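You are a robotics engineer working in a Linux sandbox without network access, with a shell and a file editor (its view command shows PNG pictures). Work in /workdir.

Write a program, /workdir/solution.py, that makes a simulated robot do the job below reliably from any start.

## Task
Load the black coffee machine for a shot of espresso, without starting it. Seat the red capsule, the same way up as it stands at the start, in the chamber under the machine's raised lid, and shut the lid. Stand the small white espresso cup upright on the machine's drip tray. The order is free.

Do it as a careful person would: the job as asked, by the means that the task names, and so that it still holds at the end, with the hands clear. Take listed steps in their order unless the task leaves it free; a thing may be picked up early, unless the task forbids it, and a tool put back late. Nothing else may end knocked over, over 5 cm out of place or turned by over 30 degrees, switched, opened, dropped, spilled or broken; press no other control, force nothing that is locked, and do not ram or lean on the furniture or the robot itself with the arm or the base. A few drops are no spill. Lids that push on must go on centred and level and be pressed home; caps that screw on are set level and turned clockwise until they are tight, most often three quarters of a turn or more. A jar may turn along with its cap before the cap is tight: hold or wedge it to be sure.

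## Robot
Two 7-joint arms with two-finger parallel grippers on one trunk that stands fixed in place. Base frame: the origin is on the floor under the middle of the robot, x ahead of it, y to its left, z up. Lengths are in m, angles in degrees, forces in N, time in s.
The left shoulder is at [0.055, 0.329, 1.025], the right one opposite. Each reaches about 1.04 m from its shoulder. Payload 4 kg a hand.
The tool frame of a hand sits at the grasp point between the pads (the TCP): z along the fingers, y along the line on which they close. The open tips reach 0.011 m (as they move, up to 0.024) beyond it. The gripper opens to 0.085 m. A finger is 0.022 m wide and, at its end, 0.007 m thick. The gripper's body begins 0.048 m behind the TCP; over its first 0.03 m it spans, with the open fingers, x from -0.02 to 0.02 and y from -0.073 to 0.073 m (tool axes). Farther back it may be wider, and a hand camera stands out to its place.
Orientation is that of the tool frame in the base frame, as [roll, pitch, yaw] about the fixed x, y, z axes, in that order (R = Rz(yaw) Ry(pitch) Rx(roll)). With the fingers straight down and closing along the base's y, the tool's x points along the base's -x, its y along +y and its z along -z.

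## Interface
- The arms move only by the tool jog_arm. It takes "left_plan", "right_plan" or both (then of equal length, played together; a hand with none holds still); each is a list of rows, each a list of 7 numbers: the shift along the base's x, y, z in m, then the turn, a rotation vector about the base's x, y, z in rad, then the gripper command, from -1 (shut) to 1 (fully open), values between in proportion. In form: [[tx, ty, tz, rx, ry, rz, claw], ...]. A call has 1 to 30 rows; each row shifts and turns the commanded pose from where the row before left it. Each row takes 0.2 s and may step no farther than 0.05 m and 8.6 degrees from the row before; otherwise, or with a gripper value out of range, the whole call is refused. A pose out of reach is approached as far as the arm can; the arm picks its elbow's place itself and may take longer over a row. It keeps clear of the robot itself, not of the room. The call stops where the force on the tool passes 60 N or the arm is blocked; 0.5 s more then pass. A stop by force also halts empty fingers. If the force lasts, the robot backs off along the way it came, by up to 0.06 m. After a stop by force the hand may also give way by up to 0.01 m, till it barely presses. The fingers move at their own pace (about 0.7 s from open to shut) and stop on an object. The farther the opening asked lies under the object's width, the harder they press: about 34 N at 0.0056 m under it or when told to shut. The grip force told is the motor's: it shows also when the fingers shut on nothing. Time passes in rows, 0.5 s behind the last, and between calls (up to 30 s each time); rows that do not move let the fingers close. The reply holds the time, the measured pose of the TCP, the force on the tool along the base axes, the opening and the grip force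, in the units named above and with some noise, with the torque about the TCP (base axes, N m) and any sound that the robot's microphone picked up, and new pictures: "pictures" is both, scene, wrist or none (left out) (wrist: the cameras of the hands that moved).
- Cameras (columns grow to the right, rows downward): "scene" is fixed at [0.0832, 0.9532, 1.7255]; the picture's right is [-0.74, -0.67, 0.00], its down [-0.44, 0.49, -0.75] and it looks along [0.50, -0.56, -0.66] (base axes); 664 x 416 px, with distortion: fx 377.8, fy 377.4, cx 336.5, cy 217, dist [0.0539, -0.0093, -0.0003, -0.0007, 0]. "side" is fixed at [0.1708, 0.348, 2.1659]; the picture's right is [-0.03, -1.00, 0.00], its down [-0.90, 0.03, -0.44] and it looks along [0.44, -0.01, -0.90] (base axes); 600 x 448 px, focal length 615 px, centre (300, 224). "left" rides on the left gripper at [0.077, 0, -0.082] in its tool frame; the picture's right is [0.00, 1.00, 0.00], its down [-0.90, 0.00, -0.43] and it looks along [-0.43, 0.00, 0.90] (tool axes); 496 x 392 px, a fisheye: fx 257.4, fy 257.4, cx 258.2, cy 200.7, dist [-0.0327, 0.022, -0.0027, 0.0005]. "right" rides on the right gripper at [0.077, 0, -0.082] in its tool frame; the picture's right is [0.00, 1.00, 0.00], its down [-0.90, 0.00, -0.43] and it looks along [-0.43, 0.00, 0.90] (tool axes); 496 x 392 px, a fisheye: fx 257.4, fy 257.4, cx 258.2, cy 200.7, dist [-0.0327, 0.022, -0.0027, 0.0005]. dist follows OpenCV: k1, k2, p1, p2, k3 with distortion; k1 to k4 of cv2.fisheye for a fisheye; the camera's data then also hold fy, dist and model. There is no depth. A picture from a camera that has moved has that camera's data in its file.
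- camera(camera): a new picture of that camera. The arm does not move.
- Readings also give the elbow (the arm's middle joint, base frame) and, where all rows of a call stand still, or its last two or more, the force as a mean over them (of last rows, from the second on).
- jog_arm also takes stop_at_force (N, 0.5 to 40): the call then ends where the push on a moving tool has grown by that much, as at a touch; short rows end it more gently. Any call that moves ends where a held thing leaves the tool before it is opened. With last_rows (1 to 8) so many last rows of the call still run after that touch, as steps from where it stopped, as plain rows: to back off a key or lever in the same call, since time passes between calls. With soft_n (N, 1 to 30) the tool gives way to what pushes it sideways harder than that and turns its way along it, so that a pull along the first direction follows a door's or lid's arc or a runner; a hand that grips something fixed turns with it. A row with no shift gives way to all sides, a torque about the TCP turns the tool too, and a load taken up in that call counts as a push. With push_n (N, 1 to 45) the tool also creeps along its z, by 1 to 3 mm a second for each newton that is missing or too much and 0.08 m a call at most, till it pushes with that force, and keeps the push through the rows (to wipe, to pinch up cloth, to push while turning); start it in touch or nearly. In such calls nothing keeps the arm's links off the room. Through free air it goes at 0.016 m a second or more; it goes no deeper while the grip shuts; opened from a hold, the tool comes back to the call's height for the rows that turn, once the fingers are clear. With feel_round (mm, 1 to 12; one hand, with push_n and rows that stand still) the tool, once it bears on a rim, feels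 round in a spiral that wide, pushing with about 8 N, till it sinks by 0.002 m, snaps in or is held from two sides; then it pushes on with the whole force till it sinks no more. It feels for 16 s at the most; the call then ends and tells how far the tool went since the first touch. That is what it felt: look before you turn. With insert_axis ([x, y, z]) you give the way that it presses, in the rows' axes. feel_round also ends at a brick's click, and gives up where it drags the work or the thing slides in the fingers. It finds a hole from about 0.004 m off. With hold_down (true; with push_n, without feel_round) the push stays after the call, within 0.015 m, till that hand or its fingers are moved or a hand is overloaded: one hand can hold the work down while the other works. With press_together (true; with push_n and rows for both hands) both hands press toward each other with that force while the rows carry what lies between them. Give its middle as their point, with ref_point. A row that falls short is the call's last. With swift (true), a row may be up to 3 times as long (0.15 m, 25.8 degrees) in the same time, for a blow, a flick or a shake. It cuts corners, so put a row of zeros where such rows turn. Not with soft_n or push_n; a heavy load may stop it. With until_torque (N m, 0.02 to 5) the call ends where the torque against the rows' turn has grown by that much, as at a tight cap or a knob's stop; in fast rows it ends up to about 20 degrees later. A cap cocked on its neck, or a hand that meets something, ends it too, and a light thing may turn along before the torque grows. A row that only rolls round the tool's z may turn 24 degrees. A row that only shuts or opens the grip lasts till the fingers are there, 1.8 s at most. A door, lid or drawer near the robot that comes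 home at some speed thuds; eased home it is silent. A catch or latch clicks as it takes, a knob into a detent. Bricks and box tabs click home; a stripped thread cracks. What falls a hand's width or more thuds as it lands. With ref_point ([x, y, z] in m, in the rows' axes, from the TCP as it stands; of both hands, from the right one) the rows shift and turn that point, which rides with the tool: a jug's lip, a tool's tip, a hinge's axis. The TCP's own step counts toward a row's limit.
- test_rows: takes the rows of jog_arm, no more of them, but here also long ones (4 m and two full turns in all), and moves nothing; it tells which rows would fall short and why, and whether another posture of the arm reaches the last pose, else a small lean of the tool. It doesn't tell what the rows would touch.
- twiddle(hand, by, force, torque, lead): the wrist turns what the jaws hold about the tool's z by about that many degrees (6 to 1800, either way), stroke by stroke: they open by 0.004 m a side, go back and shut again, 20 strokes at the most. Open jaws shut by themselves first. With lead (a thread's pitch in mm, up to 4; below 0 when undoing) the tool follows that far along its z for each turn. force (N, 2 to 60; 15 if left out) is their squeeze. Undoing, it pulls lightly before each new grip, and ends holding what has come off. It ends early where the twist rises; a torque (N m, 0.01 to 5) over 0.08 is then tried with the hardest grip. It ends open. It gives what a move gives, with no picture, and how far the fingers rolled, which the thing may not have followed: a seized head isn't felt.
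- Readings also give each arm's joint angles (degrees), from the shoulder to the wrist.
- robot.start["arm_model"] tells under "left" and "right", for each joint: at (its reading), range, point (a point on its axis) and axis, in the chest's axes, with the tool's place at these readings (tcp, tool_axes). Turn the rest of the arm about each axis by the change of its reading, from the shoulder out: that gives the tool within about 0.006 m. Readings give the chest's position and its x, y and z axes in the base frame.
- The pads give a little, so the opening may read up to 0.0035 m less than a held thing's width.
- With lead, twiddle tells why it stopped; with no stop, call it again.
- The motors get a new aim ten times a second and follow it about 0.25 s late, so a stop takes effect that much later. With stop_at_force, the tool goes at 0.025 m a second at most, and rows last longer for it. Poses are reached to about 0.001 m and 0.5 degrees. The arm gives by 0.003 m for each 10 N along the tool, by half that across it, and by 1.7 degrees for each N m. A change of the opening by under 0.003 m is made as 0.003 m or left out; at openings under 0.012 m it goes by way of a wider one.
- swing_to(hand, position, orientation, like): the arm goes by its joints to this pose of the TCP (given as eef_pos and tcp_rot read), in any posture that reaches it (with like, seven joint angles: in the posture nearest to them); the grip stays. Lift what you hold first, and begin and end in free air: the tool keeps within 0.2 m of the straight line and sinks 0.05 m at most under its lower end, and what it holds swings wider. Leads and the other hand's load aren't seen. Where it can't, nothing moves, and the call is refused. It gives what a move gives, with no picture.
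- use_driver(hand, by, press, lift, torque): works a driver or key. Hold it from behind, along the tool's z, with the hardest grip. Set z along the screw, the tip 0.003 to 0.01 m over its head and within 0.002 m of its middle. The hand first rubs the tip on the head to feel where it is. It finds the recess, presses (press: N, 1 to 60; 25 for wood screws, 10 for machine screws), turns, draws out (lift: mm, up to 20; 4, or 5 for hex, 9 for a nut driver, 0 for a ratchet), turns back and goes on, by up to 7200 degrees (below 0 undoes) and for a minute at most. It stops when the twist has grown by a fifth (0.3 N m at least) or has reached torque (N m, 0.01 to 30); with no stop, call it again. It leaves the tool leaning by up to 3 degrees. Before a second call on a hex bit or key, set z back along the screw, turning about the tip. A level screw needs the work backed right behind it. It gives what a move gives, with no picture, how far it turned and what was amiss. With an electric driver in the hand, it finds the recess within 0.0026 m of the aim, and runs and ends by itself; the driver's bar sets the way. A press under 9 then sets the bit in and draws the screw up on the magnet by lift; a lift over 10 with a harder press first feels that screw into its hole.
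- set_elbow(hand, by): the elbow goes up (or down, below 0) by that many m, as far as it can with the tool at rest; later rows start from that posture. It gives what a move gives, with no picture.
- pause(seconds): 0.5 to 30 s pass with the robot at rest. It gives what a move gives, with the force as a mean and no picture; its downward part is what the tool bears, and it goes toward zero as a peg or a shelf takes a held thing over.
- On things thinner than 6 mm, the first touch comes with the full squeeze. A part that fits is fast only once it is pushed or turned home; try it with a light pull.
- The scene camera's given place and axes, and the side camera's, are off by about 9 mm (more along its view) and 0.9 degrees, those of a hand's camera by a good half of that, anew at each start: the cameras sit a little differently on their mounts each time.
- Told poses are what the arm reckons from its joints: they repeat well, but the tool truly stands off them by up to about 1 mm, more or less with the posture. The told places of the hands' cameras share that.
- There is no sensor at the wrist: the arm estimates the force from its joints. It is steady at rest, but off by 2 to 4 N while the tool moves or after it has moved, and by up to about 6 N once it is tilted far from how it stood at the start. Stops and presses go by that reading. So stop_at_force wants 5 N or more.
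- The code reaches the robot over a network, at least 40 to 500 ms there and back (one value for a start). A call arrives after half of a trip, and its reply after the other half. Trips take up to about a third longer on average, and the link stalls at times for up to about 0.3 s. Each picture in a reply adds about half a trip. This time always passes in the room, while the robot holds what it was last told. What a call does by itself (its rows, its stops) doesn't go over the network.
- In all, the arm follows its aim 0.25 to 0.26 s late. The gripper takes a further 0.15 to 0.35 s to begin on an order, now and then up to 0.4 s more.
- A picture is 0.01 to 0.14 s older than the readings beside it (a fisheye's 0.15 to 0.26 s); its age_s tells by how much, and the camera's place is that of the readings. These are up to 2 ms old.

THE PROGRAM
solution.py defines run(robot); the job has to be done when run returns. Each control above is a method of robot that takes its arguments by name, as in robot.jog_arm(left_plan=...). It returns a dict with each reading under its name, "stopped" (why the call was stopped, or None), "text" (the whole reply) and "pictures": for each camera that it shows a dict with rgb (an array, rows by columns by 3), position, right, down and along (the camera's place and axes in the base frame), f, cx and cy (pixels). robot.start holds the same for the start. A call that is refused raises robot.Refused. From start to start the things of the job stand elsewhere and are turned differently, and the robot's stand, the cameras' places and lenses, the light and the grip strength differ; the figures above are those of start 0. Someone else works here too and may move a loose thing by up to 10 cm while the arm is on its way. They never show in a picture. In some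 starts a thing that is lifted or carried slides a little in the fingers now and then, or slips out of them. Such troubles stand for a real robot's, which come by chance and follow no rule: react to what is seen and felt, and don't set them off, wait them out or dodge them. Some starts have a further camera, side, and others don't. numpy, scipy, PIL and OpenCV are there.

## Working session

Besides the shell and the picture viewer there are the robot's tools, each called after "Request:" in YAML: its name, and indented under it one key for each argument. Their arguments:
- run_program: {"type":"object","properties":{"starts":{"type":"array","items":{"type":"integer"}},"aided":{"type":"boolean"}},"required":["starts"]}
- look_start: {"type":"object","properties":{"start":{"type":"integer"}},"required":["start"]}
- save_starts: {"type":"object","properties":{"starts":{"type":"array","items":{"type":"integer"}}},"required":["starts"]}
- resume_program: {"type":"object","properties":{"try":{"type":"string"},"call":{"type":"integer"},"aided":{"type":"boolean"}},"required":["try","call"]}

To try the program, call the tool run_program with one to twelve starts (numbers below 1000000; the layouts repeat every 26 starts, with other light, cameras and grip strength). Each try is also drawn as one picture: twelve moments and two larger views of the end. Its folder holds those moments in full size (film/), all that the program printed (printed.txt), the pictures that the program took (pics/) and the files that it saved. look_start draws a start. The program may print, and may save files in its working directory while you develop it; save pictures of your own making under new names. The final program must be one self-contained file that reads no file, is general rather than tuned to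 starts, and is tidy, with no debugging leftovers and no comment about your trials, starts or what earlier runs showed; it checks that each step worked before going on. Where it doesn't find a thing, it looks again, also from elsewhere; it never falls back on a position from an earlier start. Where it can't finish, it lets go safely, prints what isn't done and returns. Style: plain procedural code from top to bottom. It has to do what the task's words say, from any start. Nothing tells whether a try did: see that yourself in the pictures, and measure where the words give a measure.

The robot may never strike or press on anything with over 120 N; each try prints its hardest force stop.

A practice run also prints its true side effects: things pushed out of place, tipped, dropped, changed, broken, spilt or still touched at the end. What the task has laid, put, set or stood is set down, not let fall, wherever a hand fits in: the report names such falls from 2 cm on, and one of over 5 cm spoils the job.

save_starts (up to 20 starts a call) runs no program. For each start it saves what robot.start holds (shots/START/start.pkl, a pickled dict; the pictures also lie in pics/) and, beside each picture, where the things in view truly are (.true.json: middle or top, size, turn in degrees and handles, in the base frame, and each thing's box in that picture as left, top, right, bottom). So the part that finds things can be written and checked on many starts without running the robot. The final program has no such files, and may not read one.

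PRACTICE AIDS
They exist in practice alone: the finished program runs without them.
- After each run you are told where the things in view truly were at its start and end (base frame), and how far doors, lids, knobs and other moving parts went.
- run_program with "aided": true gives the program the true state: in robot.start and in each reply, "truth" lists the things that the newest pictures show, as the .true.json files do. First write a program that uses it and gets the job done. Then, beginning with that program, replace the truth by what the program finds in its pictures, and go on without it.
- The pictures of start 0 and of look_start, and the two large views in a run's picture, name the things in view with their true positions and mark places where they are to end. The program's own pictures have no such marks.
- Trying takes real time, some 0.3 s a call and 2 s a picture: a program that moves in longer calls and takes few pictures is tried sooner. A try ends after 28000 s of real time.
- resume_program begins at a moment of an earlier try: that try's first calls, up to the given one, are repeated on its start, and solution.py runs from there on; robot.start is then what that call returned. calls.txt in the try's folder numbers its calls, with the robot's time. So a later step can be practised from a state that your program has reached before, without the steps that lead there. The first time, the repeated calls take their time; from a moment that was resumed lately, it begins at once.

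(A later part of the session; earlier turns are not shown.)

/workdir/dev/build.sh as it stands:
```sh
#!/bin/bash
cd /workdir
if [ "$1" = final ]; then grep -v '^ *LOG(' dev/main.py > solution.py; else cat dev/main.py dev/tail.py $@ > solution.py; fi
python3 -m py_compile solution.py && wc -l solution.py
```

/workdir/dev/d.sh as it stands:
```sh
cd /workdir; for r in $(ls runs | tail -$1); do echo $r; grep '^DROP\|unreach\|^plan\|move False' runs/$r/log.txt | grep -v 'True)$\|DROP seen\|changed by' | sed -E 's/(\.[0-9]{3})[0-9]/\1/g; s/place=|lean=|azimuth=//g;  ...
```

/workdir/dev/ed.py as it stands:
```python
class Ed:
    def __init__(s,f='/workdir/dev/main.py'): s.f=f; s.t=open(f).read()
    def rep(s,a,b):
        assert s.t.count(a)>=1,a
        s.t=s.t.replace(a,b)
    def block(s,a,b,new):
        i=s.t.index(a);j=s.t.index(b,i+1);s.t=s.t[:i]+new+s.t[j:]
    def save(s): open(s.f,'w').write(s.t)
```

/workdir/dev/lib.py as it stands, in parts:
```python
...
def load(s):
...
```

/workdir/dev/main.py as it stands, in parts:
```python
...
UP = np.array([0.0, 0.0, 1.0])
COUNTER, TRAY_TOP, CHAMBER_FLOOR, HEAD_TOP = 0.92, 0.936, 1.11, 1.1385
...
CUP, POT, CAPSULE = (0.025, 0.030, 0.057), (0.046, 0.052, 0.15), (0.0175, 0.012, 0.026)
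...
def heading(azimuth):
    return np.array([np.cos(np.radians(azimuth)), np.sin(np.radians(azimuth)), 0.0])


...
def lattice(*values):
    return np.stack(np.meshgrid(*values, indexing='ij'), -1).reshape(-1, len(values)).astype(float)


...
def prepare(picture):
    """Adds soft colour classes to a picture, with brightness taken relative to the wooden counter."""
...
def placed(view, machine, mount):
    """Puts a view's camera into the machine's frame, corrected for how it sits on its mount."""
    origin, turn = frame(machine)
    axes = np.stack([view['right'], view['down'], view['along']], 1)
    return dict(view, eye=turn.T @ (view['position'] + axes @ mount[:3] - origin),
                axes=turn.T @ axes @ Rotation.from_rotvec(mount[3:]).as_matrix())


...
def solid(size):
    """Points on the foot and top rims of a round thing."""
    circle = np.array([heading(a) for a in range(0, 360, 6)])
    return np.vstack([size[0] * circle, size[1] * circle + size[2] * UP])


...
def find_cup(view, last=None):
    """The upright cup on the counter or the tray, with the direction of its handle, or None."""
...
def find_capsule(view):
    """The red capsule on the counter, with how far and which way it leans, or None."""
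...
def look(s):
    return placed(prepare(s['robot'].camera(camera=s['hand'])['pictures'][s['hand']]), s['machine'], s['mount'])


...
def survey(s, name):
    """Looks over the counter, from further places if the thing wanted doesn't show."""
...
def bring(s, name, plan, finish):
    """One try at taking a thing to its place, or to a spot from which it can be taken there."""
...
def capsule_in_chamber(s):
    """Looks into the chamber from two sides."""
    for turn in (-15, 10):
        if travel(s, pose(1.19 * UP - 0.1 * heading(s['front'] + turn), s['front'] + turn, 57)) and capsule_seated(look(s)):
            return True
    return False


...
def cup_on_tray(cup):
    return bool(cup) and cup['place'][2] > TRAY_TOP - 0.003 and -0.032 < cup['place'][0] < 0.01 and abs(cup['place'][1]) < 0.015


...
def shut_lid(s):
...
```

View /workdir/dev/z.png

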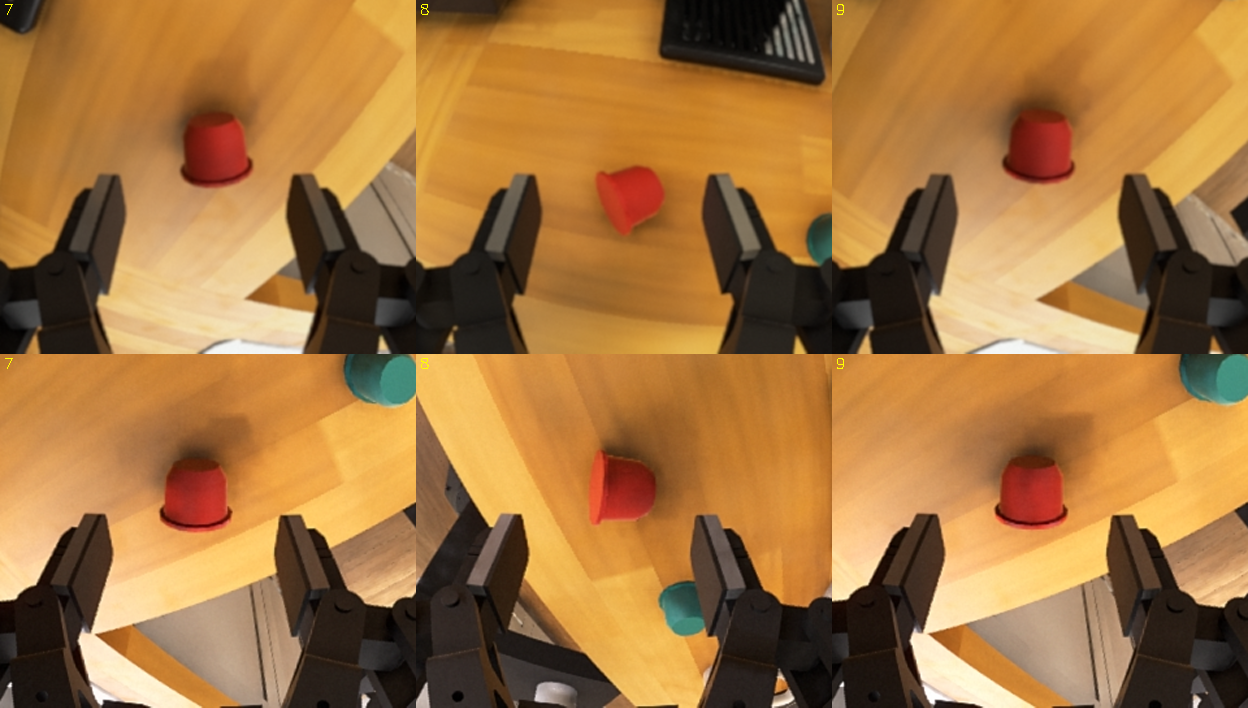

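```bash
cd /workdir/dev; python3 - <<'E'
from ed import Ed
e=Ed()
e.rep("rows[i:i + 30], **stops) for i in range(0, len(rows), 30)","rows[i:i + 26], **stops) for i in range(0, len(rows), 26)")
e.rep("LYING = 101","CAPSULE_PROFILE = [(0.018, 0.011, 0.026), (0.018, 0.0143, 0.019)]\nLYING = 100")
e.rep("""    points = Rotation.from_rotvec(np.radians(lean) * heading(azimuth + 90)).apply(solid(CAPSULE) - CAPSULE[2] / 2 * UP)
""","""    points = np.vstack([solid(part) for part in CAPSULE_PROFILE]) - CAPSULE[2] / 2 * UP
    points = Rotation.from_rotvec(np.radians(lean) * heading(azimuth + 90)).apply(points)
""")
e.save()
E
cat > t13.py <<'E'
import main,pickle,glob,sys
from main import *
L=[];main.LOG=lambda *a:L.append(a)
D=[]
for f in sorted(glob.glob('../runs/01[15678]*/pics.pkl')):
    for q in pickle.load(open(f,'rb')):
        t=[x for x in q['truth'] if x[0]=='capsule']
        if q['tag'] in('look_for','survey') and len(t)==1 and abs(t[0][1][2]-.92)<.005:
            D.append((placed(prepare(q['pic']),q['machine'],q['mount']),t[0],q['tag']))
D=[d for i,d in enumerate(D) if d[1][3] or i%2]
print(len(D))
np.set_printoptions(precision=3,suppress=True)
for prof in eval(sys.argv[1]):
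    main.CAPSULE_PROFILE=[(prof[0],prof[1],.026),(prof[0],prof[2],prof[3])]
    R={}
    for v,t,tag in D:
        L.clear();c=find_capsule(v)
        if not L: continue
        sc=[L[-1][2][0]-.04,L[-1][2][1],L[-1][3]];k={0:0,180:1}.get(t[3],2)
        R.setdefault((k,tag),[]).append([sc[k],sc[k]-max(sc[:k]+sc[k+1:])])
    print(prof)
    for k,r in sorted(R.items()): r=np.array(r);print('  ',k,len(r),'iou',r[:,0].mean().round(3),'margin',np.sort(r[:,1])[:4])
E
time python3 t13.py "[(.0175,.012,.012,.019),(.018,.011,.0143,.019),(.018,.010,.0143,.020),(.018,.0105,.0138,.021)]"
```

```text
96
(0.0175, 0.012, 0.012, 0.019)
   (0, 'look_for') 23 iou 0.964 margin [0.011 0.08  0.09  0.1  ]
   (0, 'survey') 12 iou 0.942 margin [-0.001  0.016  0.017  0.025]
   (1, 'survey') 1 iou 0.94 margin [0.065]
   (2, 'look_for') 41 iou 0.889 margin [-0.089 -0.081 -0.081 -0.075]
   (2, 'survey') 17 iou 0.917 margin [0.015 0.024 0.042 0.063]
(0.018, 0.011, 0.0143, 0.019)
   (0, 'look_for') 23 iou 0.96 margin [0.001 0.07  0.08  0.083]
   (0, 'survey') 12 iou 0.942 margin [0.005 0.013 0.028 0.029]
   (1, 'survey') 1 iou 0.96 margin [0.055]
   (2, 'look_for') 41 iou 0.888 margin [-0.056 -0.043 -0.042 -0.034]
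   (2, 'survey') 17 iou 0.918 margin [0.021 0.036 0.04  0.054]
(0.018, 0.01, 0.0143, 0.02)
   (0, 'look_for') 23 iou 0.95 margin [0.004 0.054 0.055 0.065]
   (0, 'survey') 12 iou 0.938 margin [-0.011  0.007  0.025  0.027]
   (1, 'survey') 1 iou 0.96 margin [0.037]
   (2, 'look_for') 41 iou 0.891 margin [-0.044 -0.032 -0.031 -0.029]
   (2, 'survey') 17 iou 0.919 margin [0.026 0.029 0.046 0.049]
(0.018, 0.0105, 0.0138, 0.021)
   (0, 'look_for') 23 iou 0.957 margin [0.002 0.07  0.07  0.082]
   (0, 'survey') 12 iou 0.939 margin [0.004 0.009 0.017 0.027]
   (1, 'survey') 1 iou 0.96 margin [0.047]
   (2, 'look_for') 41 iou 0.891 margin [-0.052 -0.051 -0.043 -0.04 ]
   (2, 'survey') 17 iou 0.92 margin [0.022 0.035 0.042 0.048]
real	0m11.670s
user	0m11.009s
sys	0m0.889s
```

```bash
cd /workdir/dev; python3 - <<'E'
from ed import Ed
e=Ed()
e.rep('''def find_capsule(view):
    """The red capsule on the counter, with how far and which way it leans, or None."""''','''def find_capsule(view, last=None):
    """The red capsule with how far and which way it leans, or None. In doubt it stands, unless just seen fallen over."""''')
e.rep('''    fits = []
    for lean, azimuth in [(0, 0)''','''    fallen = last['lean'] if last and np.linalg.norm(last['place'] - near) < 0.015 else 0
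    bonus, fits = {fallen: 0.1 if fallen else 0.04}, []
    for lean, azimuth in [(0, 0)''')
e.rep("+ 0.04 * (lean == 0), place","+ bonus.get(lean, 0), place")
e.rep("return find_cup(look(s), s['cup']) if name == 'cup' else find_capsule(look(s))","return (find_cup if name == 'cup' else find_capsule)(look(s), s[name])")
e.rep("0.02 * np.sin","0.02 * np.sin")
e.rep("for tilts in ((0, 63), (57, -10))]","for tilts in ((0, 63), (57, -10), (57, 0))]")
e.save()
E
./build.sh dev/x3.py
```

```text
1027 solution.py
```

Request:
run_program:
  starts: [9,13]
  aided: true

```text
start 9: the program ran to its end; ended at 385 s after 215 calls; force stops 0; side effects: none; picture: runs/019_start9/film.png
truly, at the start (base frame, m): coffee capsule middle [0.625, 0.424, 0.933], turned -72.0 degrees; capsule chamber top [0.821, 0.38, 1.11], turned 0.0 degrees; capsule lid middle [0.857, 0.38, 1.195], turned to 62.0 degrees (shut 0.0, open 80.0); espresso cup middle [0.732, 0.125, 0.949], turned -18.0 degrees; coffee machine drip tray top [0.812, 0.38, 0.936], turned 0.0 degrees; hob four zone key middle [0.624, -0.355, 0.926], slid to -0.0 (shut 0.0, open 0.002); hob three zone key middle [0.624, -0.315, 0.926], slid to -0.0 (shut 0.0, open 0.002); hob two zone key middle [0.624, -0.275, 0.926], slid to -0.0 (shut 0.0, open 0.002); coffee capsule middle [0.645, 0.32, 0.933], turned 0.0 degrees; hob one zone key middle [0.624, -0.235, 0.926], slid to -0.0 (shut 0.0, open 0.002); hob plus key middle [0.624, -0.175, 0.926], slid to -0.0 (shut 0.0, open 0.002); oven temperature dial middle [0.564, -0.375, 0.82], turned to 0.0 degrees (shut 0.0, open 260.0); hob minus key middle [0.624, -0.135, 0.926], slid to -0.0 (shut 0.0, open 0.002); hob power key middle [0.624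, -0.095, 0.926], slid to -0.0 (shut 0.0, open 0.002)
truly, at the end (base frame, m): coffee capsule middle [0.658, 0.438, 0.933], turned -158.0 degrees; capsule chamber top [0.821, 0.38, 1.11], turned 0.0 degrees; capsule lid middle [0.857, 0.38, 1.195], turned to 62.0 degrees (shut 0.0, open 80.0); espresso cup middle [0.732, 0.125, 0.949], turned -18.0 degrees; coffee machine drip tray top [0.812, 0.38, 0.936], turned 0.0 degrees; coffee capsule middle [0.645, 0.32, 0.933], turned 0.0 degrees; microwave timer dial middle [0.76, 0.626, 1.017], turned to -0.0 degrees (shut 0.0, open 300.0); used capsule pot middle [0.8, 0.245, 0.995], turned 0.0 degrees; microwave power dial middle [0.76, 0.626, 1.114], turned to 180.0 degrees (shut 0.0, open 180.0); capsule coffee machine middle [0.933, 0.38, 1.03], turned -90.0 degrees; hob four zone key middle [0.624, -0.355, 0.926], slid to -0.0 (shut 0.0, open 0.002); hob three zone key middle [0.624, -0.315, 0.926], slid to -0.0 (shut 0.0, open 0.002); hob two zone key middle [0.624, -0.275, 0.926], slid to -0.0 (shut 0.0, open 0.002); coffee key middle [0.92, 0.38, 1.137], slid to -0.0 (shut 0.0, open 0.002); hob one zone key middle [0.624, -0.235, 0.926], slid to -0.0 (shut 0.0, open 0.002); hob plus key middle [0.624, -0.175, 0.926], slid to -0.0 (shut 0.0, open 0.002)
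truly, parts that move: capsule lid turns from 0 (shut) to 80 (open) degrees: 62 at the start, 62 to 62 on the way, 62 at the end; hob four zone key slides from 0 (shut) to 2 (open) mm: -0 at the start, -0 to -0 on the way, -0 at the end; hob three zone key slides from 0 (shut) to 2 (open) mm: -0 at the start, -0 to -0 on the way, -0 at the end; hob two zone key slides from 0 (shut) to 2 (open) mm: -0 at the start, -0 to -0 on the way, -0 at the end; hob one zone key slides from 0 (shut) to 2 (open) mm: -0 at the start, -0 to -0 on the way, -0 at the end; hob plus key slides from 0 (shut) to 2 (open) mm: -0 at the start, -0 to -0 on the way, -0 at the end; oven temperature dial turns from 0 (shut) to 260 (open) degrees: 0 at the start, 0 to 0 on the way, 0 at the end; hob minus key slides from 0 (shut) to 2 (open) mm: -0 at the start, -0 to -0 on the way, -0 at the end

start 13: the program ran to its end; ended at 78 s after 163 calls; force stops 0; side effects: none; picture: runs/019_start13/film.png
truly, at the start (base frame, m): coffee capsule middle [0.805, -0.114, 0.933], turned -70.0 degrees; capsule chamber top [0.849, -0.312, 1.11], turned -45.0 degrees; capsule lid middle [0.874, -0.337, 1.195], turned to 62.0 degrees (shut 0.0, open 80.0); espresso cup middle [0.509, -0.35, 0.949], turned 2.0 degrees; coffee machine drip tray top [0.843, -0.305, 0.936], turned -45.0 degrees; hob power key middle [0.374, -0.508, 0.926], slid to -0.0 (shut 0.0, open 0.002); hob minus key middle [0.346, -0.537, 0.926], slid to -0.0 (shut 0.0, open 0.002); hob plus key middle [0.317, -0.565, 0.926], slid to -0.0 (shut 0.0, open 0.002); oven mode dial middle [0.374, -0.423, 0.82], turned to 0.0 degrees (shut 0.0, open 270.0); hob one zone key middle [0.275, -0.607, 0.926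], slid to -0.0 (shut 0.0, open 0.002); coffee capsule middle [0.682, -0.23, 0.933], turned -45.0 degrees; hob two zone key middle [0.247, -0.636, 0.926], slid to -0.0 (shut 0.0, open 0.002); used capsule pot middle [0.739, -0.392, 0.995], turned -45.0 degrees; hob three zone key middle [0.218, -0.664, 0.926], slid to -0.0 (shut 0.0, open 0.002); hob four zone key middle [0.19, -0.692, 0.926], slid to -0.0 (shut 0.0, open 0.002)
truly, at the end (base frame, m): 
truly, parts that move: capsule lid turns from 0 (shut) to 80 (open) degrees: 62 at the start, 62 to 62 on the way, 62 at the end; hob power key slides from 0 (shut) to 2 (open) mm: -0 at the start, -0 to -0 on the way, -0 at the end; hob minus key slides from 0 (shut) to 2 (open) mm: -0 at the start, -0 to -0 on the way, -0 at the end; hob plus key slides from 0 (shut) to 2 (open) mm: -0 at the start, -0 to -0 on the way, -0 at the end; oven mode dial turns from 0 (shut) to 270 (open) degrees: 0 at the start, 0 to 0 on the way, 0 at the end; hob one zone key slides from 0 (shut) to 2 (open) mm: -0 at the start, -0 to -0 on the way, -0 at the end; hob two zone key slides from 0 (shut) to 2 (open) mm: -0 at the start, -0 to -0 on the way, -0 at the end; hob three zone key slides from 0 (shut) to 2 (open) mm: -0 at the start, -0 to -0 on the way, -0 at the end
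```

```bash
cd /workdir; bash dev/d.sh 2
```

```text
019_start13
  move False [-0.17,0.064,0.975,-32.955,-6.952] err [-5.2,16.2,6.9,34.2,30.0]  [24,69,32,2,-10,98,-61] (0.6 0.4 -0.1) 0.029 35.3 
DROP -> None
  unreachable [-0.207,0.065,0.944,20.761,63.0]
plan capsule {[-0.256,0.095,0.92] 180 0} None
DROP pick failed
  unreachable [-0.207,0.065,0.944,20.761,63.0]
plan capsule {[-0.255,0.095,0.92] 180 0} None
DROP pick failed
  unreachable [-0.207,0.065,0.944,20.761,63.0]
plan capsule {[-0.256,0.095,0.92] 180 0} None
DROP pick failed
019_start9
DROP -> ([-0.151,0.035,0.933] 180 -150)
plan capsule {[-0.149,0.036,0.92] 180 0} ([-0.162,0.036,0.954,0.0,57.0] [-0.192,0.070,0.952,1.691,-10.0] False)
DROP turned True True ([-0.208,0.069,0.946] 113 -121)
DROP stood ([-0.202,0.072,0.936] 100 -110)
plan capsule {[-0.198,0.074,0.92] 100 -180} ([-0.214,0.074,0.947,0.0,60.0] [-0.191,0.070,0.960,1.691,-10.0] False)
DROP turned True True ([-0.197,0.069,0.953] 30 -24)
DROP stood ([-0.197,0.069,0.933] 0 -32)
DROP -> ([-0.137,0.034,0.933] 180 -149)
plan capsule {[-0.132,0.036,0.92] 180 0} ([-0.145,0.036,0.954,0.0,57.0] [-0.192,0.070,0.952,1.691,-10.0] False)
DROP turned True True ([-0.207,0.069,0.945] 113 -121)
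DROP stood ([-0.201,0.072,0.936] 100 -110)
plan capsule {[-0.196,0.074,0.92] 100 -180} ([-0.212,0.074,0.947,0.0,60.0] [-0.191,0.070,0.960,1.691,-10.0] False)
DROP turned True True ([-0.197,0.069,0.953] 30 -22)
DROP stood ([-0.193,0.070,0.933] 0 -38)
DROP -> ([-0.109,0.060,0.936] 100 99)
plan capsule {[-0.105,0.062,0.92] 100 170} ([-0.121,0.065,0.947,-10.0,60.0] [-0.191,0.070,0.960,1.691,-10.0] False)
DROP turned True True ([-0.197,0.069,0.954] 30 27)
DROP stood ([-0.189,0.069,0.933] 0 15)
DROP -> None
plan capsule {[-0.103,0.057,0.92] 180 0} ([-0.116,0.057,0.954,0.0,57.0] [-0.192,0.070,0.952,1.691,-10.0] False)
DROP turned True True ([-0.208,0.069,0.945] 113 -101)
DROP stood ([-0.202,0.070,0.936] 100 -95)
plan capsule {[-0.198,0.072,0.92] 100 -180} ([-0.214,0.072,0.947,0.0,60.0] [-0.191,0.070,0.960,1.691,-10.0] False)
DROP turned True True ([-0.198,0.069,0.953] 30 -55)
DROP stood ([-0.195,0.069,0.933] 0 -58)
DROP -> ([-0.158,0.058,0.936] 100 -76)
plan capsule {[-0.153,0.060,0.92] 100 -120} ([-0.161,0.046,0.947,60.0,60.0] [-0.191,0.070,0.960,1.691,-10.0] False)
DROP turned True True ([-0.197,0.069,0.953] 30 -11)
DROP stood ([-0.196,0.069,0.933] 0 -6)
DROP -> ([-0.164,0.057,0.933] 180 -158)
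```

```bash
cd /workdir/dev; python3 - <<'E'
from ed import Ed
e=Ed()
e.rep("holds += [(0.009, tip, towards + turn + 180, 60, -10)]","holds += [(0.009, tip, towards + turn + 180, *tilts) for tilts in ((60, -10), (64, 6))]")
e.rep("((-10, 63), (0, 63), (25, 25))","((-10, 63), (5, 63), (25, 25))")
e.rep("for tilts in ((0, 63), (57, -10), (57, 0))]","for tilts in ((60, 8), (8, 63))]")
e.rep("((0, 0), (-.17, 0), (-.22, 0), (0, .06), (-.22, .06), (-.28, 0), (-.22, .12), (-.3, .15))","((0, 0), (0, .02), (-.17, 0), (-.17, .02), (-.22, 0), (-.22, .02), (0, .06), (-.22, .06), (-.28, 0), (-.3, .15))")
e.rep("lattice([-0.195, -0.16], [0.07, 0.11, -0.18], [COUNTER])","lattice([-0.21, -0.16], [0.06, 0.11, -0.18], [COUNTER])")
e.rep('''# ---------------------------------------------------------------- step 3: the cup''','''def load_capsule(s):
    for _ in range(5):
        if not survey(s, 'capsule'):
            return capsule_in_chamber(s)
        if bring(s, 'capsule', plan_capsule, seat_capsule):
            return True
    return False


# ---------------------------------------------------------------- step 3: the cup''')
e.rep('''# ---------------------------------------------------------------- step 4: the lid''','''def place_cup(s):
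    for _ in range(4):
        if not survey(s, 'cup'):
            return False
        if cup_on_tray(s['cup']) or bring(s, 'cup', plan_cup, stand_cup):
            return True
    return False


# ---------------------------------------------------------------- step 4: the lid''')
e.block("    stood = seated = False","    left = [",'''    seated = load_capsule(s)
    place_cup(s)
    seated = seated or load_capsule(s)  # The cup may have been in the way.
    shut = seated and shut_lid(s)
    stood = place_cup(s)  # A last look, with the hand drawn back.
''')
e.save()
E
cat > summ2.py <<'E'
import sys,re,os,glob
for r in sorted(os.listdir('/workdir/runs'))[-int(sys.argv[1]):]:
    L=open(f'/workdir/runs/{r}/log.txt').read().split('\n')
    g=lambda k:[l for l in L if l.startswith(k)]
    f=lambda x:[round(float(v)*1000,1) for v in re.findall(r'-?\d+\.\d+(?:e-\d+)?',x)]
    lid=[(f(l)[0],l.split()[-1][0]) for l in g('lid')]
    print(r,'plans',''.join(l.split()[1][1]+l[-3:-1].replace('ue','+').replace('se','s').replace('on','?') for l in g('plan')),'| cap',[f(l)[:2] for l in g('held capsule')][-1:],'seat',[l.split()[1][:4] for l in g('seated')],'cup',[f(l)[:3] for l in g('held cup')],'lid',lid,'unreach',len(g('  unreach')))
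    for l in g('  move False'):
        if 'changed by as' not in l and not re.search(r'err \[[^\]]*\]  \[',l) or re.search(r'err \[[^\]]*\]  \[',l) and max(map(abs,eval(re.search(r'err (\[[^\]]*\])',l)[1])))>5: print('    ',l[7:200])
    for l in L:
        if 'thud' in l: print('    thud:',l[:150])
E
./build.sh
```

```text
1005 solution.py
```

Request:
run_program:
  starts: [2,9,11,13,14,16,17,18]
  aided: true

```text
start 2: the program ran to its end; ended at 138 s after 76 calls; force stops 0; side effects: none; picture: runs/020_start2/film.png
truly, at the start (base frame, m): coffee capsule middle [0.664, 0.58, 0.933], turned -114.0 degrees; capsule chamber top [0.821, 0.43, 1.11], turned 0.0 degrees; capsule lid middle [0.857, 0.43, 1.195], turned to 62.0 degrees (shut 0.0, open 80.0); espresso cup middle [0.65, 0.22, 0.949], turned -114.0 degrees; coffee machine drip tray top [0.812, 0.43, 0.936], turned 0.0 degrees; hob four zone key middle [0.624, -0.305, 0.926], slid to -0.0 (shut 0.0, open 0.002); hob three zone key middle [0.624, -0.265, 0.926], slid to -0.0 (shut 0.0, open 0.002); hob two zone key middle [0.624, -0.225, 0.926], slid to -0.0 (shut 0.0, open 0.002); hob one zone key middle [0.624, -0.185, 0.926], slid to -0.0 (shut 0.0, open 0.002); oven temperature dial middle [0.564, -0.325, 0.82], turned to 0.0 degrees (shut 0.0, open 260.0); hob plus key middle [0.624, -0.125, 0.926], slid to -0.0 (shut 0.0, open 0.002); hob minus key middle [0.624, -0.085, 0.926], slid to -0.0 (shut 0.0, open 0.002); tap spout middle [0.279, 1.067, 1.192], turned to 0.0 degrees (shut 0.0, open 60.0); hob power key middle [0.624, -0.045, 0.926], slid to -0.0 (shut 0.0, open 0.002)
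truly, at the end (base frame, m): coffee capsule middle [0.823, 0.431, 1.123], turned -115.0 degrees; capsule chamber top [0.821, 0.43, 1.11], turned 0.0 degrees; capsule lid middle [0.827, 0.43, 1.147], turned to -0.0 degrees (shut 0.0, open 80.0); espresso cup middle [0.789, 0.421, 0.965], turned -153.0 degrees; coffee machine drip tray top [0.812, 0.43, 0.936], turned 0.0 degrees; hob four zone key middle [0.624, -0.305, 0.926], slid to -0.0 (shut 0.0, open 0.002); hob three zone key middle [0.624, -0.265, 0.926], slid to -0.0 (shut 0.0, open 0.002); coffee capsule middle [0.645, 0.37, 0.933], turned 0.0 degrees; hob two zone key middle [0.624, -0.225, 0.926], slid to -0.0 (shut 0.0, open 0.002); hob one zone key middle [0.624, -0.185, 0.926], slid to -0.0 (shut 0.0, open 0.002); oven temperature dial middle [0.564, -0.325, 0.82], turned to 0.0 degrees (shut 0.0, open 260.0); hob plus key middle [0.624, -0.125, 0.926], slid to -0.0 (shut 0.0, open 0.002); hob minus key middle [0.624, -0.085, 0.926], slid to -0.0 (shut 0.0, open 0.002); used capsule pot middle [0.8, 0.295, 0.995], turned 0.0 degrees; hob power key middle [0.624, -0.045, 0.926], slid to -0.0 (shut 0.0, open 0.002); microwave power dial middle [0.76, 0.676, 1.114], turned to 180.0 degrees (shut 0.0, open 180.0)
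truly, parts that move: capsule lid turns from 0 (shut) to 80 (open) degrees: 62 at the start, -0 to 62 on the way, -0 at the end; hob four zone key slides from 0 (shut) to 2 (open) mm: -0 at the start, -0 to -0 on the way, -0 at the end; hob three zone key slides from 0 (shut) to 2 (open) mm: -0 at the start, -0 to -0 on the way, -0 at the end; hob two zone key slides from 0 (shut) to 2 (open) mm: -0 at the start, -0 to -0 on the way, -0 at the end; hob one zone key slides from 0 (shut) to 2 (open) mm: -0 at the start, -0 to -0 on the way, -0 at the end; oven temperature dial turns from 0 (shut) to 260 (open) degrees: 0 at the start, 0 to 0 on the way, 0 at the end; hob plus key slides from 0 (shut) to 2 (open) mm: -0 at the start, -0 to -0 on the way, -0 at the end; hob minus key slides from 0 (shut) to 2 (open) mm: -0 at the start, -0 to -0 on the way, -0 at the end
The cup is not in the hand; looking for it again.
Done: cup on the tray, capsule seated, lid shut.

start 9: the program ran to its end; ended at 126 s after 65 calls; force stops 0; side effects: none; picture: runs/020_start9/film.png
truly, at the start (base frame, m): coffee capsule middle [0.625, 0.424, 0.933], turned -72.0 degrees; capsule chamber top [0.821, 0.38, 1.11], turned 0.0 degrees; capsule lid middle [0.857, 0.38, 1.195], turned to 62.0 degrees (shut 0.0, open 80.0); espresso cup middle [0.732, 0.125, 0.949], turned -18.0 degrees; coffee machine drip tray top [0.812, 0.38, 0.936], turned 0.0 degrees; hob four zone key middle [0.624, -0.355, 0.926], slid to -0.0 (shut 0.0, open 0.002); hob three zone key middle [0.624, -0.315, 0.926], slid to -0.0 (shut 0.0, open 0.002); hob two zone key middle [0.624, -0.275, 0.926], slid to -0.0 (shut 0.0, open 0.002); coffee capsule middle [0.645, 0.32,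 0.933], turned 0.0 degrees; hob one zone key middle [0.624, -0.235, 0.926], slid to -0.0 (shut 0.0, open 0.002); hob plus key middle [0.624, -0.175, 0.926], slid to -0.0 (shut 0.0, open 0.002); oven temperature dial middle [0.564, -0.375, 0.82], turned to 0.0 degrees (shut 0.0, open 260.0); hob minus key middle [0.624, -0.135, 0.926], slid to -0.0 (shut 0.0, open 0.002); hob power key middle [0.624, -0.095, 0.926], slid to -0.0 (shut 0.0, open 0.002)
truly, at the end (base frame, m): coffee capsule middle [0.822, 0.381, 1.123], turned -79.0 degrees; capsule chamber top [0.821, 0.38, 1.11], turned 0.0 degrees; capsule lid middle [0.827, 0.38, 1.147], turned to -0.0 degrees (shut 0.0, open 80.0); espresso cup middle [0.821, 0.366, 0.965], turned -46.0 degrees; coffee machine drip tray top [0.812, 0.38, 0.936], turned 0.0 degrees; hob four zone key middle [0.624, -0.355, 0.926], slid to -0.0 (shut 0.0, open 0.002); hob three zone key middle [0.624, -0.315, 0.926], slid to -0.0 (shut 0.0, open 0.002); hob two zone key middle [0.624, -0.275, 0.926], slid to -0.0 (shut 0.0, open 0.002); coffee capsule middle [0.645, 0.32, 0.933], turned 0.0 degrees; hob one zone key middle [0.624, -0.235, 0.926], slid to -0.0 (shut 0.0, open 0.002); hob plus key middle [0.624, -0.175, 0.926], slid to -0.0 (shut 0.0, open 0.002); oven temperature dial middle [0.564, -0.375, 0.82], turned to 0.0 degrees (shut 0.0, open 260.0); hob minus key middle [0.624, -0.135, 0.926], slid to -0.0 (shut 0.0, open 0.002); hob power key middle [0.624, -0.095, 0.926], slid to -0.0 (shut 0.0, open 0.002); used capsule pot middle [0.8, 0.245, 0.995], turned 0.0 degrees; microwave power dial middle [0.76, 0.626, 1.114], turned to 180.0 degrees (shut 0.0, open 180.0)
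truly, parts that move: capsule lid turns from 0 (shut) to 80 (open) degrees: 62 at the start, -0 to 62 on the way, -0 at the end; hob four zone key slides from 0 (shut) to 2 (open) mm: -0 at the start, -0 to -0 on the way, -0 at the end; hob three zone key slides from 0 (shut) to 2 (open) mm: -0 at the start, -0 to -0 on the way, -0 at the end; hob two zone key slides from 0 (shut) to 2 (open) mm: -0 at the start, -0 to -0 on the way, -0 at the end; hob one zone key slides from 0 (shut) to 2 (open) mm: -0 at the start, -0 to -0 on the way, -0 at the end; hob plus key slides from 0 (shut) to 2 (open) mm: -0 at the start, -0 to -0 on the way, -0 at the end; oven temperature dial turns from 0 (shut) to 260 (open) degrees: 0 at the start, 0 to 0 on the way, 0 at the end; hob minus key slides from 0 (shut) to 2 (open) mm: -0 at the start, -0 to -0 on the way, -0 at the end
Done: cup on the tray, capsule seated, lid shut.

start 11: the program ran to its end; ended at 142 s after 67 calls; force stops 0; side effects: none; picture: runs/020_start11/film.png
truly, at the start (base frame, m): coffee capsule middle [0.784, -0.185, 0.933], turned 167.0 degrees; capsule chamber top [0.814, -0.347, 1.11], turned -45.0 degrees; capsule lid middle [0.839, -0.372, 1.195], turned to 62.0 degrees (shut 0.0, open 80.0); espresso cup middle [0.575, -0.385, 0.949], turned -61.0 degrees; coffee machine drip tray top [0.808, -0.341, 0.936], turned -45.0 degrees; hob power key middle [0.339, -0.544, 0.926], slid to -0.0 (shut 0.0, open 0.002); hob minus key middle [0.31, -0.572, 0.926], slid to -0.0 (shut 0.0, open 0.002); oven mode dial middle [0.338, -0.459, 0.82], turned to 0.0 degrees (shut 0.0, open 270.0); coffee capsule middle [0.647, -0.265, 0.933], turned -45.0 degrees; hob plus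 key middle [0.282, -0.6, 0.926], slid to -0.0 (shut 0.0, open 0.002); used capsule pot middle [0.704, -0.428, 0.995], turned -45.0 degrees; hob one zone key middle [0.24, -0.643, 0.926], slid to -0.0 (shut 0.0, open 0.002); hob two zone key middle [0.211, -0.671, 0.926], slid to -0.0 (shut 0.0, open 0.002)
truly, at the end (base frame, m): coffee capsule middle [0.814, -0.346, 1.123], turned 156.0 degrees; capsule chamber top [0.814, -0.347, 1.11], turned -45.0 degrees; capsule lid middle [0.818, -0.351, 1.147], turned to -0.0 degrees (shut 0.0, open 80.0); espresso cup middle [0.804, -0.357, 0.965], turned -91.0 degrees; coffee machine drip tray top [0.807, -0.341, 0.936], turned -45.0 degrees; coffee capsule middle [0.647, -0.265, 0.933], turned -45.0 degrees; used capsule pot middle [0.704, -0.428, 0.995], turned -45.0 degrees; microwave power dial middle [0.945, -0.13, 1.114], turned to 180.0 degrees (shut 0.0, open 180.0)
truly, parts that move: capsule lid turns from 0 (shut) to 80 (open) degrees: 62 at the start, -0 to 62 on the way, -0 at the end; hob power key slides from 0 (shut) to 2 (open) mm: -0 at the start, -0 to -0 on the way, -0 at the end; hob minus key slides from 0 (shut) to 2 (open) mm: -0 at the start, -0 to -0 on the way, -0 at the end; oven mode dial turns from 0 (shut) to 270 (open) degrees: 0 at the start, 0 to 0 on the way, 0 at the end; hob plus key slides from 0 (shut) to 2 (open) mm: -0 at the start, -0 to -0 on the way, -0 at the end; hob one zone key slides from 0 (shut) to 2 (open) mm: -0 at the start, -0 to -0 on the way, -0 at the end; hob two zone key slides from 0 (shut) to 2 (open) mm: -0 at the start, -0 to -0 on the way, -0 at the end; microwave power dial turns from 0 (shut) to 180 (open) degrees: 180 at the start, 180 to 180 on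 the way, 180 at the end
Done: cup on the tray, capsule seated, lid shut.

start 13: the program ran to its end; ended at 126 s after 67 calls; force stops 0; side effects: none; picture: runs/020_start13/film.png
truly, at the start (base frame, m): coffee capsule middle [0.805, -0.114, 0.933], turned -70.0 degrees; capsule chamber top [0.849, -0.312, 1.11], turned -45.0 degrees; capsule lid middle [0.874, -0.337, 1.195], turned to 62.0 degrees (shut 0.0, open 80.0); espresso cup middle [0.509, -0.35, 0.949], turned 2.0 degrees; coffee machine drip tray top [0.843, -0.305, 0.936], turned -45.0 degrees; hob power key middle [0.374, -0.508, 0.926], slid to -0.0 (shut 0.0, open 0.002); hob minus key middle [0.346, -0.537, 0.926], slid to -0.0 (shut 0.0, open 0.002); hob plus key middle [0.317, -0.565, 0.926], slid to -0.0 (shut 0.0, open 0.002); oven mode dial middle [0.374, -0.423, 0.82], turned to 0.0 degrees (shut 0.0, open 270.0); hob one zone key middle [0.275, -0.607, 0.926], slid to -0.0 (shut 0.0, open 0.002); coffee capsule middle [0.682, -0.23, 0.933], turned -45.0 degrees; hob two zone key middle [0.247, -0.636, 0.926], slid to -0.0 (shut 0.0, open 0.002); used capsule pot middle [0.739, -0.392, 0.995], turned -45.0 degrees; hob three zone key middle [0.218, -0.664, 0.926], slid to -0.0 (shut 0.0, open 0.002); hob four zone key middle [0.19, -0.692, 0.926], slid to -0.0 (shut 0.0, open 0.002)
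truly, at the end (base frame, m): coffee capsule middle [0.848, -0.312, 1.123], turned -88.0 degrees; capsule chamber top [0.849, -0.312, 1.11], turned -45.0 degrees; capsule lid middle [0.853, -0.316, 1.147], turned to -0.0 degrees (shut 0.0, open 80.0); espresso cup middle [0.856, -0.303, 0.965], turned -1.0 degrees; coffee machine drip tray top [0.843, -0.305, 0.936], turned -45.0 degrees; coffee capsule middle [0.682, -0.23, 0.933], turned -45.0 degrees; used capsule pot middle [0.739, -0.392, 0.995], turned -45.0 degrees; microwave power dial middle [0.981, -0.095, 1.114], turned to 180.0 degrees (shut 0.0, open 180.0)
truly, parts that move: capsule lid turns from 0 (shut) to 80 (open) degrees: 62 at the start, -0 to 62 on the way, -0 at the end; hob power key slides from 0 (shut) to 2 (open) mm: -0 at the start, -0 to -0 on the way, -0 at the end; hob minus key slides from 0 (shut) to 2 (open) mm: -0 at the start, -0 to -0 on the way, -0 at the end; hob plus key slides from 0 (shut) to 2 (open) mm: -0 at the start, -0 to -0 on the way, -0 at the end; oven mode dial turns from 0 (shut) to 270 (open) degrees: 0 at the start, 0 to 0 on the way, 0 at the end; hob one zone key slides from 0 (shut) to 2 (open) mm: -0 at the start, -0 to -0 on the way, -0 at the end; hob two zone key slides from 0 (shut) to 2 (open) mm: -0 at the start, -0 to -0 on the way, -0 at the end; hob three zone key slides from 0 (shut) to 2 (open) mm: -0 at the start, -0 to -0 on the way, -0 at the end
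Done: cup on the tray, capsule seated, lid shut.

start 14: the program ran to its end; ended at 166 s after 109 calls; force stops 0; side effects: none; picture: runs/020_start14/film.png
truly, at the start (base frame, m): coffee capsule middle [0.703, -0.109, 0.933], turned -145.0 degrees; capsule chamber top [0.849, -0.312, 1.11], turned -45.0 degrees; capsule lid middle [0.874, -0.337, 1.195], turned to 62.0 degrees (shut 0.0, open 80.0); espresso cup middle [0.574, -0.314, 0.949], turned -28.0 degrees; coffee machine drip tray top [0.843, -0.305, 0.936], turned -45.0 degrees; hob power key middle [0.374, -0.508, 0.926], slid to -0.0 (shut 0.0, open 0.002); hob minus key middle [0.346, -0.537, 0.926], slid to -0.0 (shut 0.0, open 0.002); hob plus key middle [0.317, -0.565, 0.926], slid to -0.0 (shut 0.0, open 0.002); oven mode dial middle [0.374, -0.423, 0.82], turned to 0.0 degrees (shut 0.0, open 270.0); hob one zone key middle [0.275, -0.607, 0.926], slid to -0.0 (shut 0.0, open 0.002); coffee capsule middle [0.682, -0.23, 0.933], turned -45.0 degrees; hob two zone key middle [0.247, -0.636, 0.926], slid to -0.0 (shut 0.0, open 0.002); used capsule pot middle [0.739, -0.392, 0.995], turned -45.0 degrees; hob three zone key middle [0.218, -0.664, 0.926], slid to -0.0 (shut 0.0, open 0.002); hob four zone key middle [0.19, -0.692, 0.926], slid to -0.0 (shut 0.0, open 0.002)
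truly, at the end (base frame, m): coffee capsule middle [0.848, -0.313, 1.123], turned -165.0 degrees; capsule chamber top [0.849, -0.312, 1.11], turned -45.0 degrees; capsule lid middle [0.853, -0.316, 1.147], turned to -0.0 degrees (shut 0.0, open 80.0); espresso cup middle [0.857, -0.301, 0.965], turned 3.0 degrees; coffee machine drip tray top [0.843, -0.305, 0.936], turned -45.0 degrees; coffee capsule middle [0.682, -0.23, 0.933], turned -45.0 degrees; used capsule pot middle [0.739, -0.392, 0.995], turned -45.0 degrees; microwave power dial middle [0.981, -0.095, 1.114], turned to 180.0 degrees (shut 0.0, open 180.0)
truly, parts that move: capsule lid turns from 0 (shut) to 80 (open) degrees: 62 at the start, -0 to 62 on the way, -0 at the end; hob power key slides from 0 (shut) to 2 (open) mm: -0 at the start, -0 to -0 on the way, -0 at the end; hob minus key slides from 0 (shut) to 2 (open) mm: -0 at the start, -0 to -0 on the way, -0 at the end; hob plus key slides from 0 (shut) to 2 (open) mm: -0 at the start, -0 to -0 on the way, -0 at the end; oven mode dial turns from 0 (shut) to 270 (open) degrees: 0 at the start, 0 to 0 on the way, 0 at the end; hob one zone key slides from 0 (shut) to 2 (open) mm: -0 at the start, -0 to -0 on the way, -0 at the end; hob two zone key slides from 0 (shut) to 2 (open) mm: -0 at the start, -0 to -0 on the way, -0 at the end; hob three zone key slides from 0 (shut) to 2 (open) mm: -0 at the start, -0 to -0 on the way, -0 at the end
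Done: cup on the tray, capsule seated, lid shut.

start 16: the program ran to its end; ended at 133 s after 65 calls; force stops 0; side effects: none; picture: runs/020_start16/film.png
truly, at the start (base frame, m): coffee capsule middle [0.715, 0.467, 0.933], turned -119.0 degrees; capsule chamber top [0.821, 0.33, 1.11], turned 0.0 degrees; capsule lid middle [0.857, 0.33, 1.195], turned to 62.0 degrees (shut 0.0, open 80.0); espresso cup middle [0.626, 0.175, 0.949], turned 5.0 degrees; coffee machine drip tray top [0.812, 0.33, 0.936], turned 0.0 degrees; hob two zone key middle [0.624, -0.325, 0.926], slid to -0.0 (shut 0.0, open 0.002); hob three zone key middle [0.624, -0.365, 0.926], slid to -0.0 (shut 0.0, open 0.002); hob one zone key middle [0.624, -0.285, 0.926], slid to -0.0 (shut 0.0, open 0.002); hob four zone key middle [0.624, -0.405, 0.926], slid to -0.0 (shut 0.0, open 0.002); hob plus key middle [0.624, -0.225, 0.926], slid to -0.0 (shut 0.0, open 0.002); coffee capsule middle [0.645, 0.27, 0.933], turned 0.0 degrees; hob minus key middle [0.624, -0.185, 0.926], slid to -0.0 (shut 0.0, open 0.002); oven temperature dial middle [0.564, -0.425, 0.82], turned to 0.0 degrees (shut 0.0, open 260.0); hob power key middle [0.624, -0.145, 0.926], slid to -0.0 (shut 0.0, open 0.002); oven mode dial middle [0.564, -0.085, 0.82], turned to 0.0 degrees (shut 0.0, open 270.0)
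truly, at the end (base frame, m): coffee capsule middle [0.822, 0.33, 1.123], turned -130.0 degrees; capsule chamber top [0.821, 0.33, 1.11], turned 0.0 degrees; capsule lid middle [0.827, 0.33, 1.147], turned to -0.0 degrees (shut 0.0, open 80.0); espresso cup middle [0.821, 0.343, 0.965], turned 47.0 degrees; coffee machine drip tray top [0.812, 0.33, 0.936], turned 0.0 degrees; hob two zone key middle [0.624, -0.325, 0.926], slid to -0.0 (shut 0.0, open 0.002); hob three zone key middle [0.624, -0.365, 0.926], slid to -0.0 (shut 0.0, open 0.002); hob one zone key middle [0.624, -0.285, 0.926], slid to -0.0 (shut 0.0, open 0.002); hob four zone key middle [0.624, -0.405, 0.926], slid to -0.0 (shut 0.0, open 0.002); coffee capsule middle [0.645, 0.27, 0.933], turned 0.0 degrees; hob plus key middle [0.624, -0.225, 0.926], slid to -0.0 (shut 0.0, open 0.002); hob minus key middle [0.624, -0.185, 0.926], slid to -0.0 (shut 0.0, open 0.002); oven temperature dial middle [0.564, -0.425, 0.82], turned to 0.0 degrees (shut 0.0, open 260.0); hob power key middle [0.624, -0.145, 0.926], slid to -0.0 (shut 0.0, open 0.002); used capsule pot middle [0.8, 0.195, 0.995], turned 0.0 degrees; microwave power dial middle [0.76, 0.576, 1.114], turned to 180.0 degrees (shut 0.0, open 180.0)
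truly, parts that move: capsule lid turns from 0 (shut) to 80 (open) degrees: 62 at the start, -0 to 62 on the way, -0 at the end; hob two zone key slides from 0 (shut) to 2 (open) mm: -0 at the start, -0 to -0 on the way, -0 at the end; hob three zone key slides from 0 (shut) to 2 (open) mm: -0 at the start, -0 to -0 on the way, -0 at the end; hob one zone key slides from 0 (shut) to 2 (open) mm: -0 at the start, -0 to -0 on the way, -0 at the end; hob four zone key slides from 0 (shut) to 2 (open) mm: -0 at the start, -0 to -0 on the way, -0 at the end; hob plus key slides from 0 (shut) to 2 (open) mm: -0 at the start, -0 to -0 on the way, -0 at the end; hob minus key slides from 0 (shut) to 2 (open) mm: -0 at the start, -0 to -0 on the way, -0 at the end; oven temperature dial turns from 0 (shut) to 260 (open) degrees: 0 at the start, 0 to 0 on the way, 0 at the end
Done: cup on the tray, capsule seated, lid shut.

start 17: the program ran to its end; ended at 125 s after 64 calls; force stops 0; side effects: none; picture: runs/020_start17/film.png
truly, at the start (base frame, m): coffee capsule middle [0.663, 0.549, 0.933], turned 93.0 degrees; capsule chamber top [0.821, 0.38, 1.11], turned 0.0 degrees; capsule lid middle [0.857, 0.38, 1.195], turned to 62.0 degrees (shut 0.0, open 80.0); espresso cup middle [0.635, 0.201, 0.949], turned -149.0 degrees; coffee machine drip tray top [0.812, 0.38, 0.936], turned 0.0 degrees; hob four zone key middle [0.624, -0.355, 0.926], slid to -0.0 (shut 0.0, open 0.002); hob three zone key middle [0.624, -0.315, 0.926], slid to -0.0 (shut 0.0, open 0.002); hob two zone key middle [0.624, -0.275, 0.926], slid to -0.0 (shut 0.0, open 0.002); hob one zone key middle [0.624, -0.235, 0.926], slid to -0.0 (shut 0.0, open 0.002);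 hob plus key middle [0.624, -0.175, 0.926], slid to -0.0 (shut 0.0, open 0.002); oven temperature dial middle [0.564, -0.375, 0.82], turned to 0.0 degrees (shut 0.0, open 260.0); hob minus key middle [0.624, -0.135, 0.926], slid to -0.0 (shut 0.0, open 0.002); tap spout middle [0.279, 1.017, 1.192], turned to 0.0 degrees (shut 0.0, open 60.0); hob power key middle [0.624, -0.095, 0.926], slid to -0.0 (shut 0.0, open 0.002)
truly, at the end (base frame, m): coffee capsule middle [0.823, 0.379, 1.123], turned 84.0 degrees; capsule chamber top [0.821, 0.38, 1.11], turned 0.0 degrees; capsule lid middle [0.827, 0.38, 1.147], turned to -0.0 degrees (shut 0.0, open 80.0); espresso cup middle [0.79, 0.371, 0.965], turned -151.0 degrees; coffee machine drip tray top [0.812, 0.38, 0.936], turned 0.0 degrees; hob four zone key middle [0.624, -0.355, 0.926], slid to -0.0 (shut 0.0, open 0.002); hob three zone key middle [0.624, -0.315, 0.926], slid to -0.0 (shut 0.0, open 0.002); hob two zone key middle [0.624, -0.275, 0.926], slid to -0.0 (shut 0.0, open 0.002); coffee capsule middle [0.645, 0.32, 0.933], turned 0.0 degrees; hob one zone key middle [0.624, -0.235, 0.926], slid to -0.0 (shut 0.0, open 0.002); hob plus key middle [0.624, -0.175, 0.926], slid to -0.0 (shut 0.0, open 0.002); oven temperature dial middle [0.564, -0.375, 0.82], turned to 0.0 degrees (shut 0.0, open 260.0); hob minus key middle [0.624, -0.135, 0.926], slid to -0.0 (shut 0.0, open 0.002); hob power key middle [0.624, -0.095, 0.926], slid to -0.0 (shut 0.0, open 0.002); used capsule pot middle [0.8, 0.245, 0.995], turned 0.0 degrees; microwave power dial middle [0.76, 0.626, 1.114], turned to 180.0 degrees (shut 0.0, open 180.0)
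truly, parts that move: capsule lid turns from 0 (shut) to 80 (open) degrees: 62 at the start, -0 to 62 on the way, -0 at the end; hob four zone key slides from 0 (shut) to 2 (open) mm: -0 at the start, -0 to -0 on the way, -0 at the end; hob three zone key slides from 0 (shut) to 2 (open) mm: -0 at the start, -0 to -0 on the way, -0 at the end; hob two zone key slides from 0 (shut) to 2 (open) mm: -0 at the start, -0 to -0 on the way, -0 at the end; hob one zone key slides from 0 (shut) to 2 (open) mm: -0 at the start, -0 to -0 on the way, -0 at the end; hob plus key slides from 0 (shut) to 2 (open) mm: -0 at the start, -0 to -0 on the way, -0 at the end; oven temperature dial turns from 0 (shut) to 260 (open) degrees: 0 at the start, 0 to 0 on the way, 0 at the end; hob minus key slides from 0 (shut) to 2 (open) mm: -0 at the start, -0 to -0 on the way, -0 at the end
Done: cup on the tray, capsule seated, lid shut.

start 18: the program ran to its end; ended at 126 s after 67 calls; force stops 0; side effects: none; picture: runs/020_start18/film.png
truly, at the start (base frame, m): coffee capsule middle [0.833, -0.205, 0.933], turned -48.0 degrees; capsule chamber top [0.814, -0.347, 1.11], turned -45.0 degrees; capsule lid middle [0.839, -0.372, 1.195], turned to 62.0 degrees (shut 0.0, open 80.0); espresso cup middle [0.54, -0.367, 0.949], turned -178.0 degrees; coffee machine drip tray top [0.808, -0.341, 0.936], turned -45.0 degrees; hob power key middle [0.339, -0.544, 0.926], slid to -0.0 (shut 0.0, open 0.002); hob minus key middle [0.31, -0.572, 0.926], slid to -0.0 (shut 0.0, open 0.002); oven mode dial middle [0.338, -0.459, 0.82], turned to 0.0 degrees (shut 0.0, open 270.0); coffee capsule middle [0.647, -0.265, 0.933], turned -45.0 degrees; hob plus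 key middle [0.282, -0.6, 0.926], slid to -0.0 (shut 0.0, open 0.002); used capsule pot middle [0.704, -0.428, 0.995], turned -45.0 degrees; hob one zone key middle [0.24, -0.643, 0.926], slid to -0.0 (shut 0.0, open 0.002); hob two zone key middle [0.211, -0.671, 0.926], slid to -0.0 (shut 0.0, open 0.002)
truly, at the end (base frame, m): coffee capsule middle [0.814, -0.347, 1.123], turned -55.0 degrees; capsule chamber top [0.814, -0.347, 1.11], turned -45.0 degrees; capsule lid middle [0.818, -0.351, 1.147], turned to -0.0 degrees (shut 0.0, open 80.0); espresso cup middle [0.788, -0.333, 0.965], turned 159.0 degrees; coffee machine drip tray top [0.808, -0.341, 0.936], turned -45.0 degrees; coffee capsule middle [0.647, -0.265, 0.933], turned -45.0 degrees; used capsule pot middle [0.704, -0.428, 0.995], turned -45.0 degrees; microwave power dial middle [0.945, -0.13, 1.114], turned to 180.0 degrees (shut 0.0, open 180.0)
truly, parts that move: capsule lid turns from 0 (shut) to 80 (open) degrees: 62 at the start, -0 to 62 on the way, -0 at the end; hob power key slides from 0 (shut) to 2 (open) mm: -0 at the start, -0 to -0 on the way, -0 at the end; hob minus key slides from 0 (shut) to 2 (open) mm: -0 at the start, -0 to -0 on the way, -0 at the end; oven mode dial turns from 0 (shut) to 270 (open) degrees: 0 at the start, 0 to 0 on the way, 0 at the end; hob plus key slides from 0 (shut) to 2 (open) mm: -0 at the start, -0 to -0 on the way, -0 at the end; hob one zone key slides from 0 (shut) to 2 (open) mm: -0 at the start, -0 to -0 on the way, -0 at the end; hob two zone key slides from 0 (shut) to 2 (open) mm: -0 at the start, -0 to -0 on the way, -0 at the end; microwave power dial turns from 0 (shut) to 180 (open) degrees: 180 at the start, 180 to 180 on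 the way, 180 at the end
Done: cup on the tray, capsule seated, lid shut.
```

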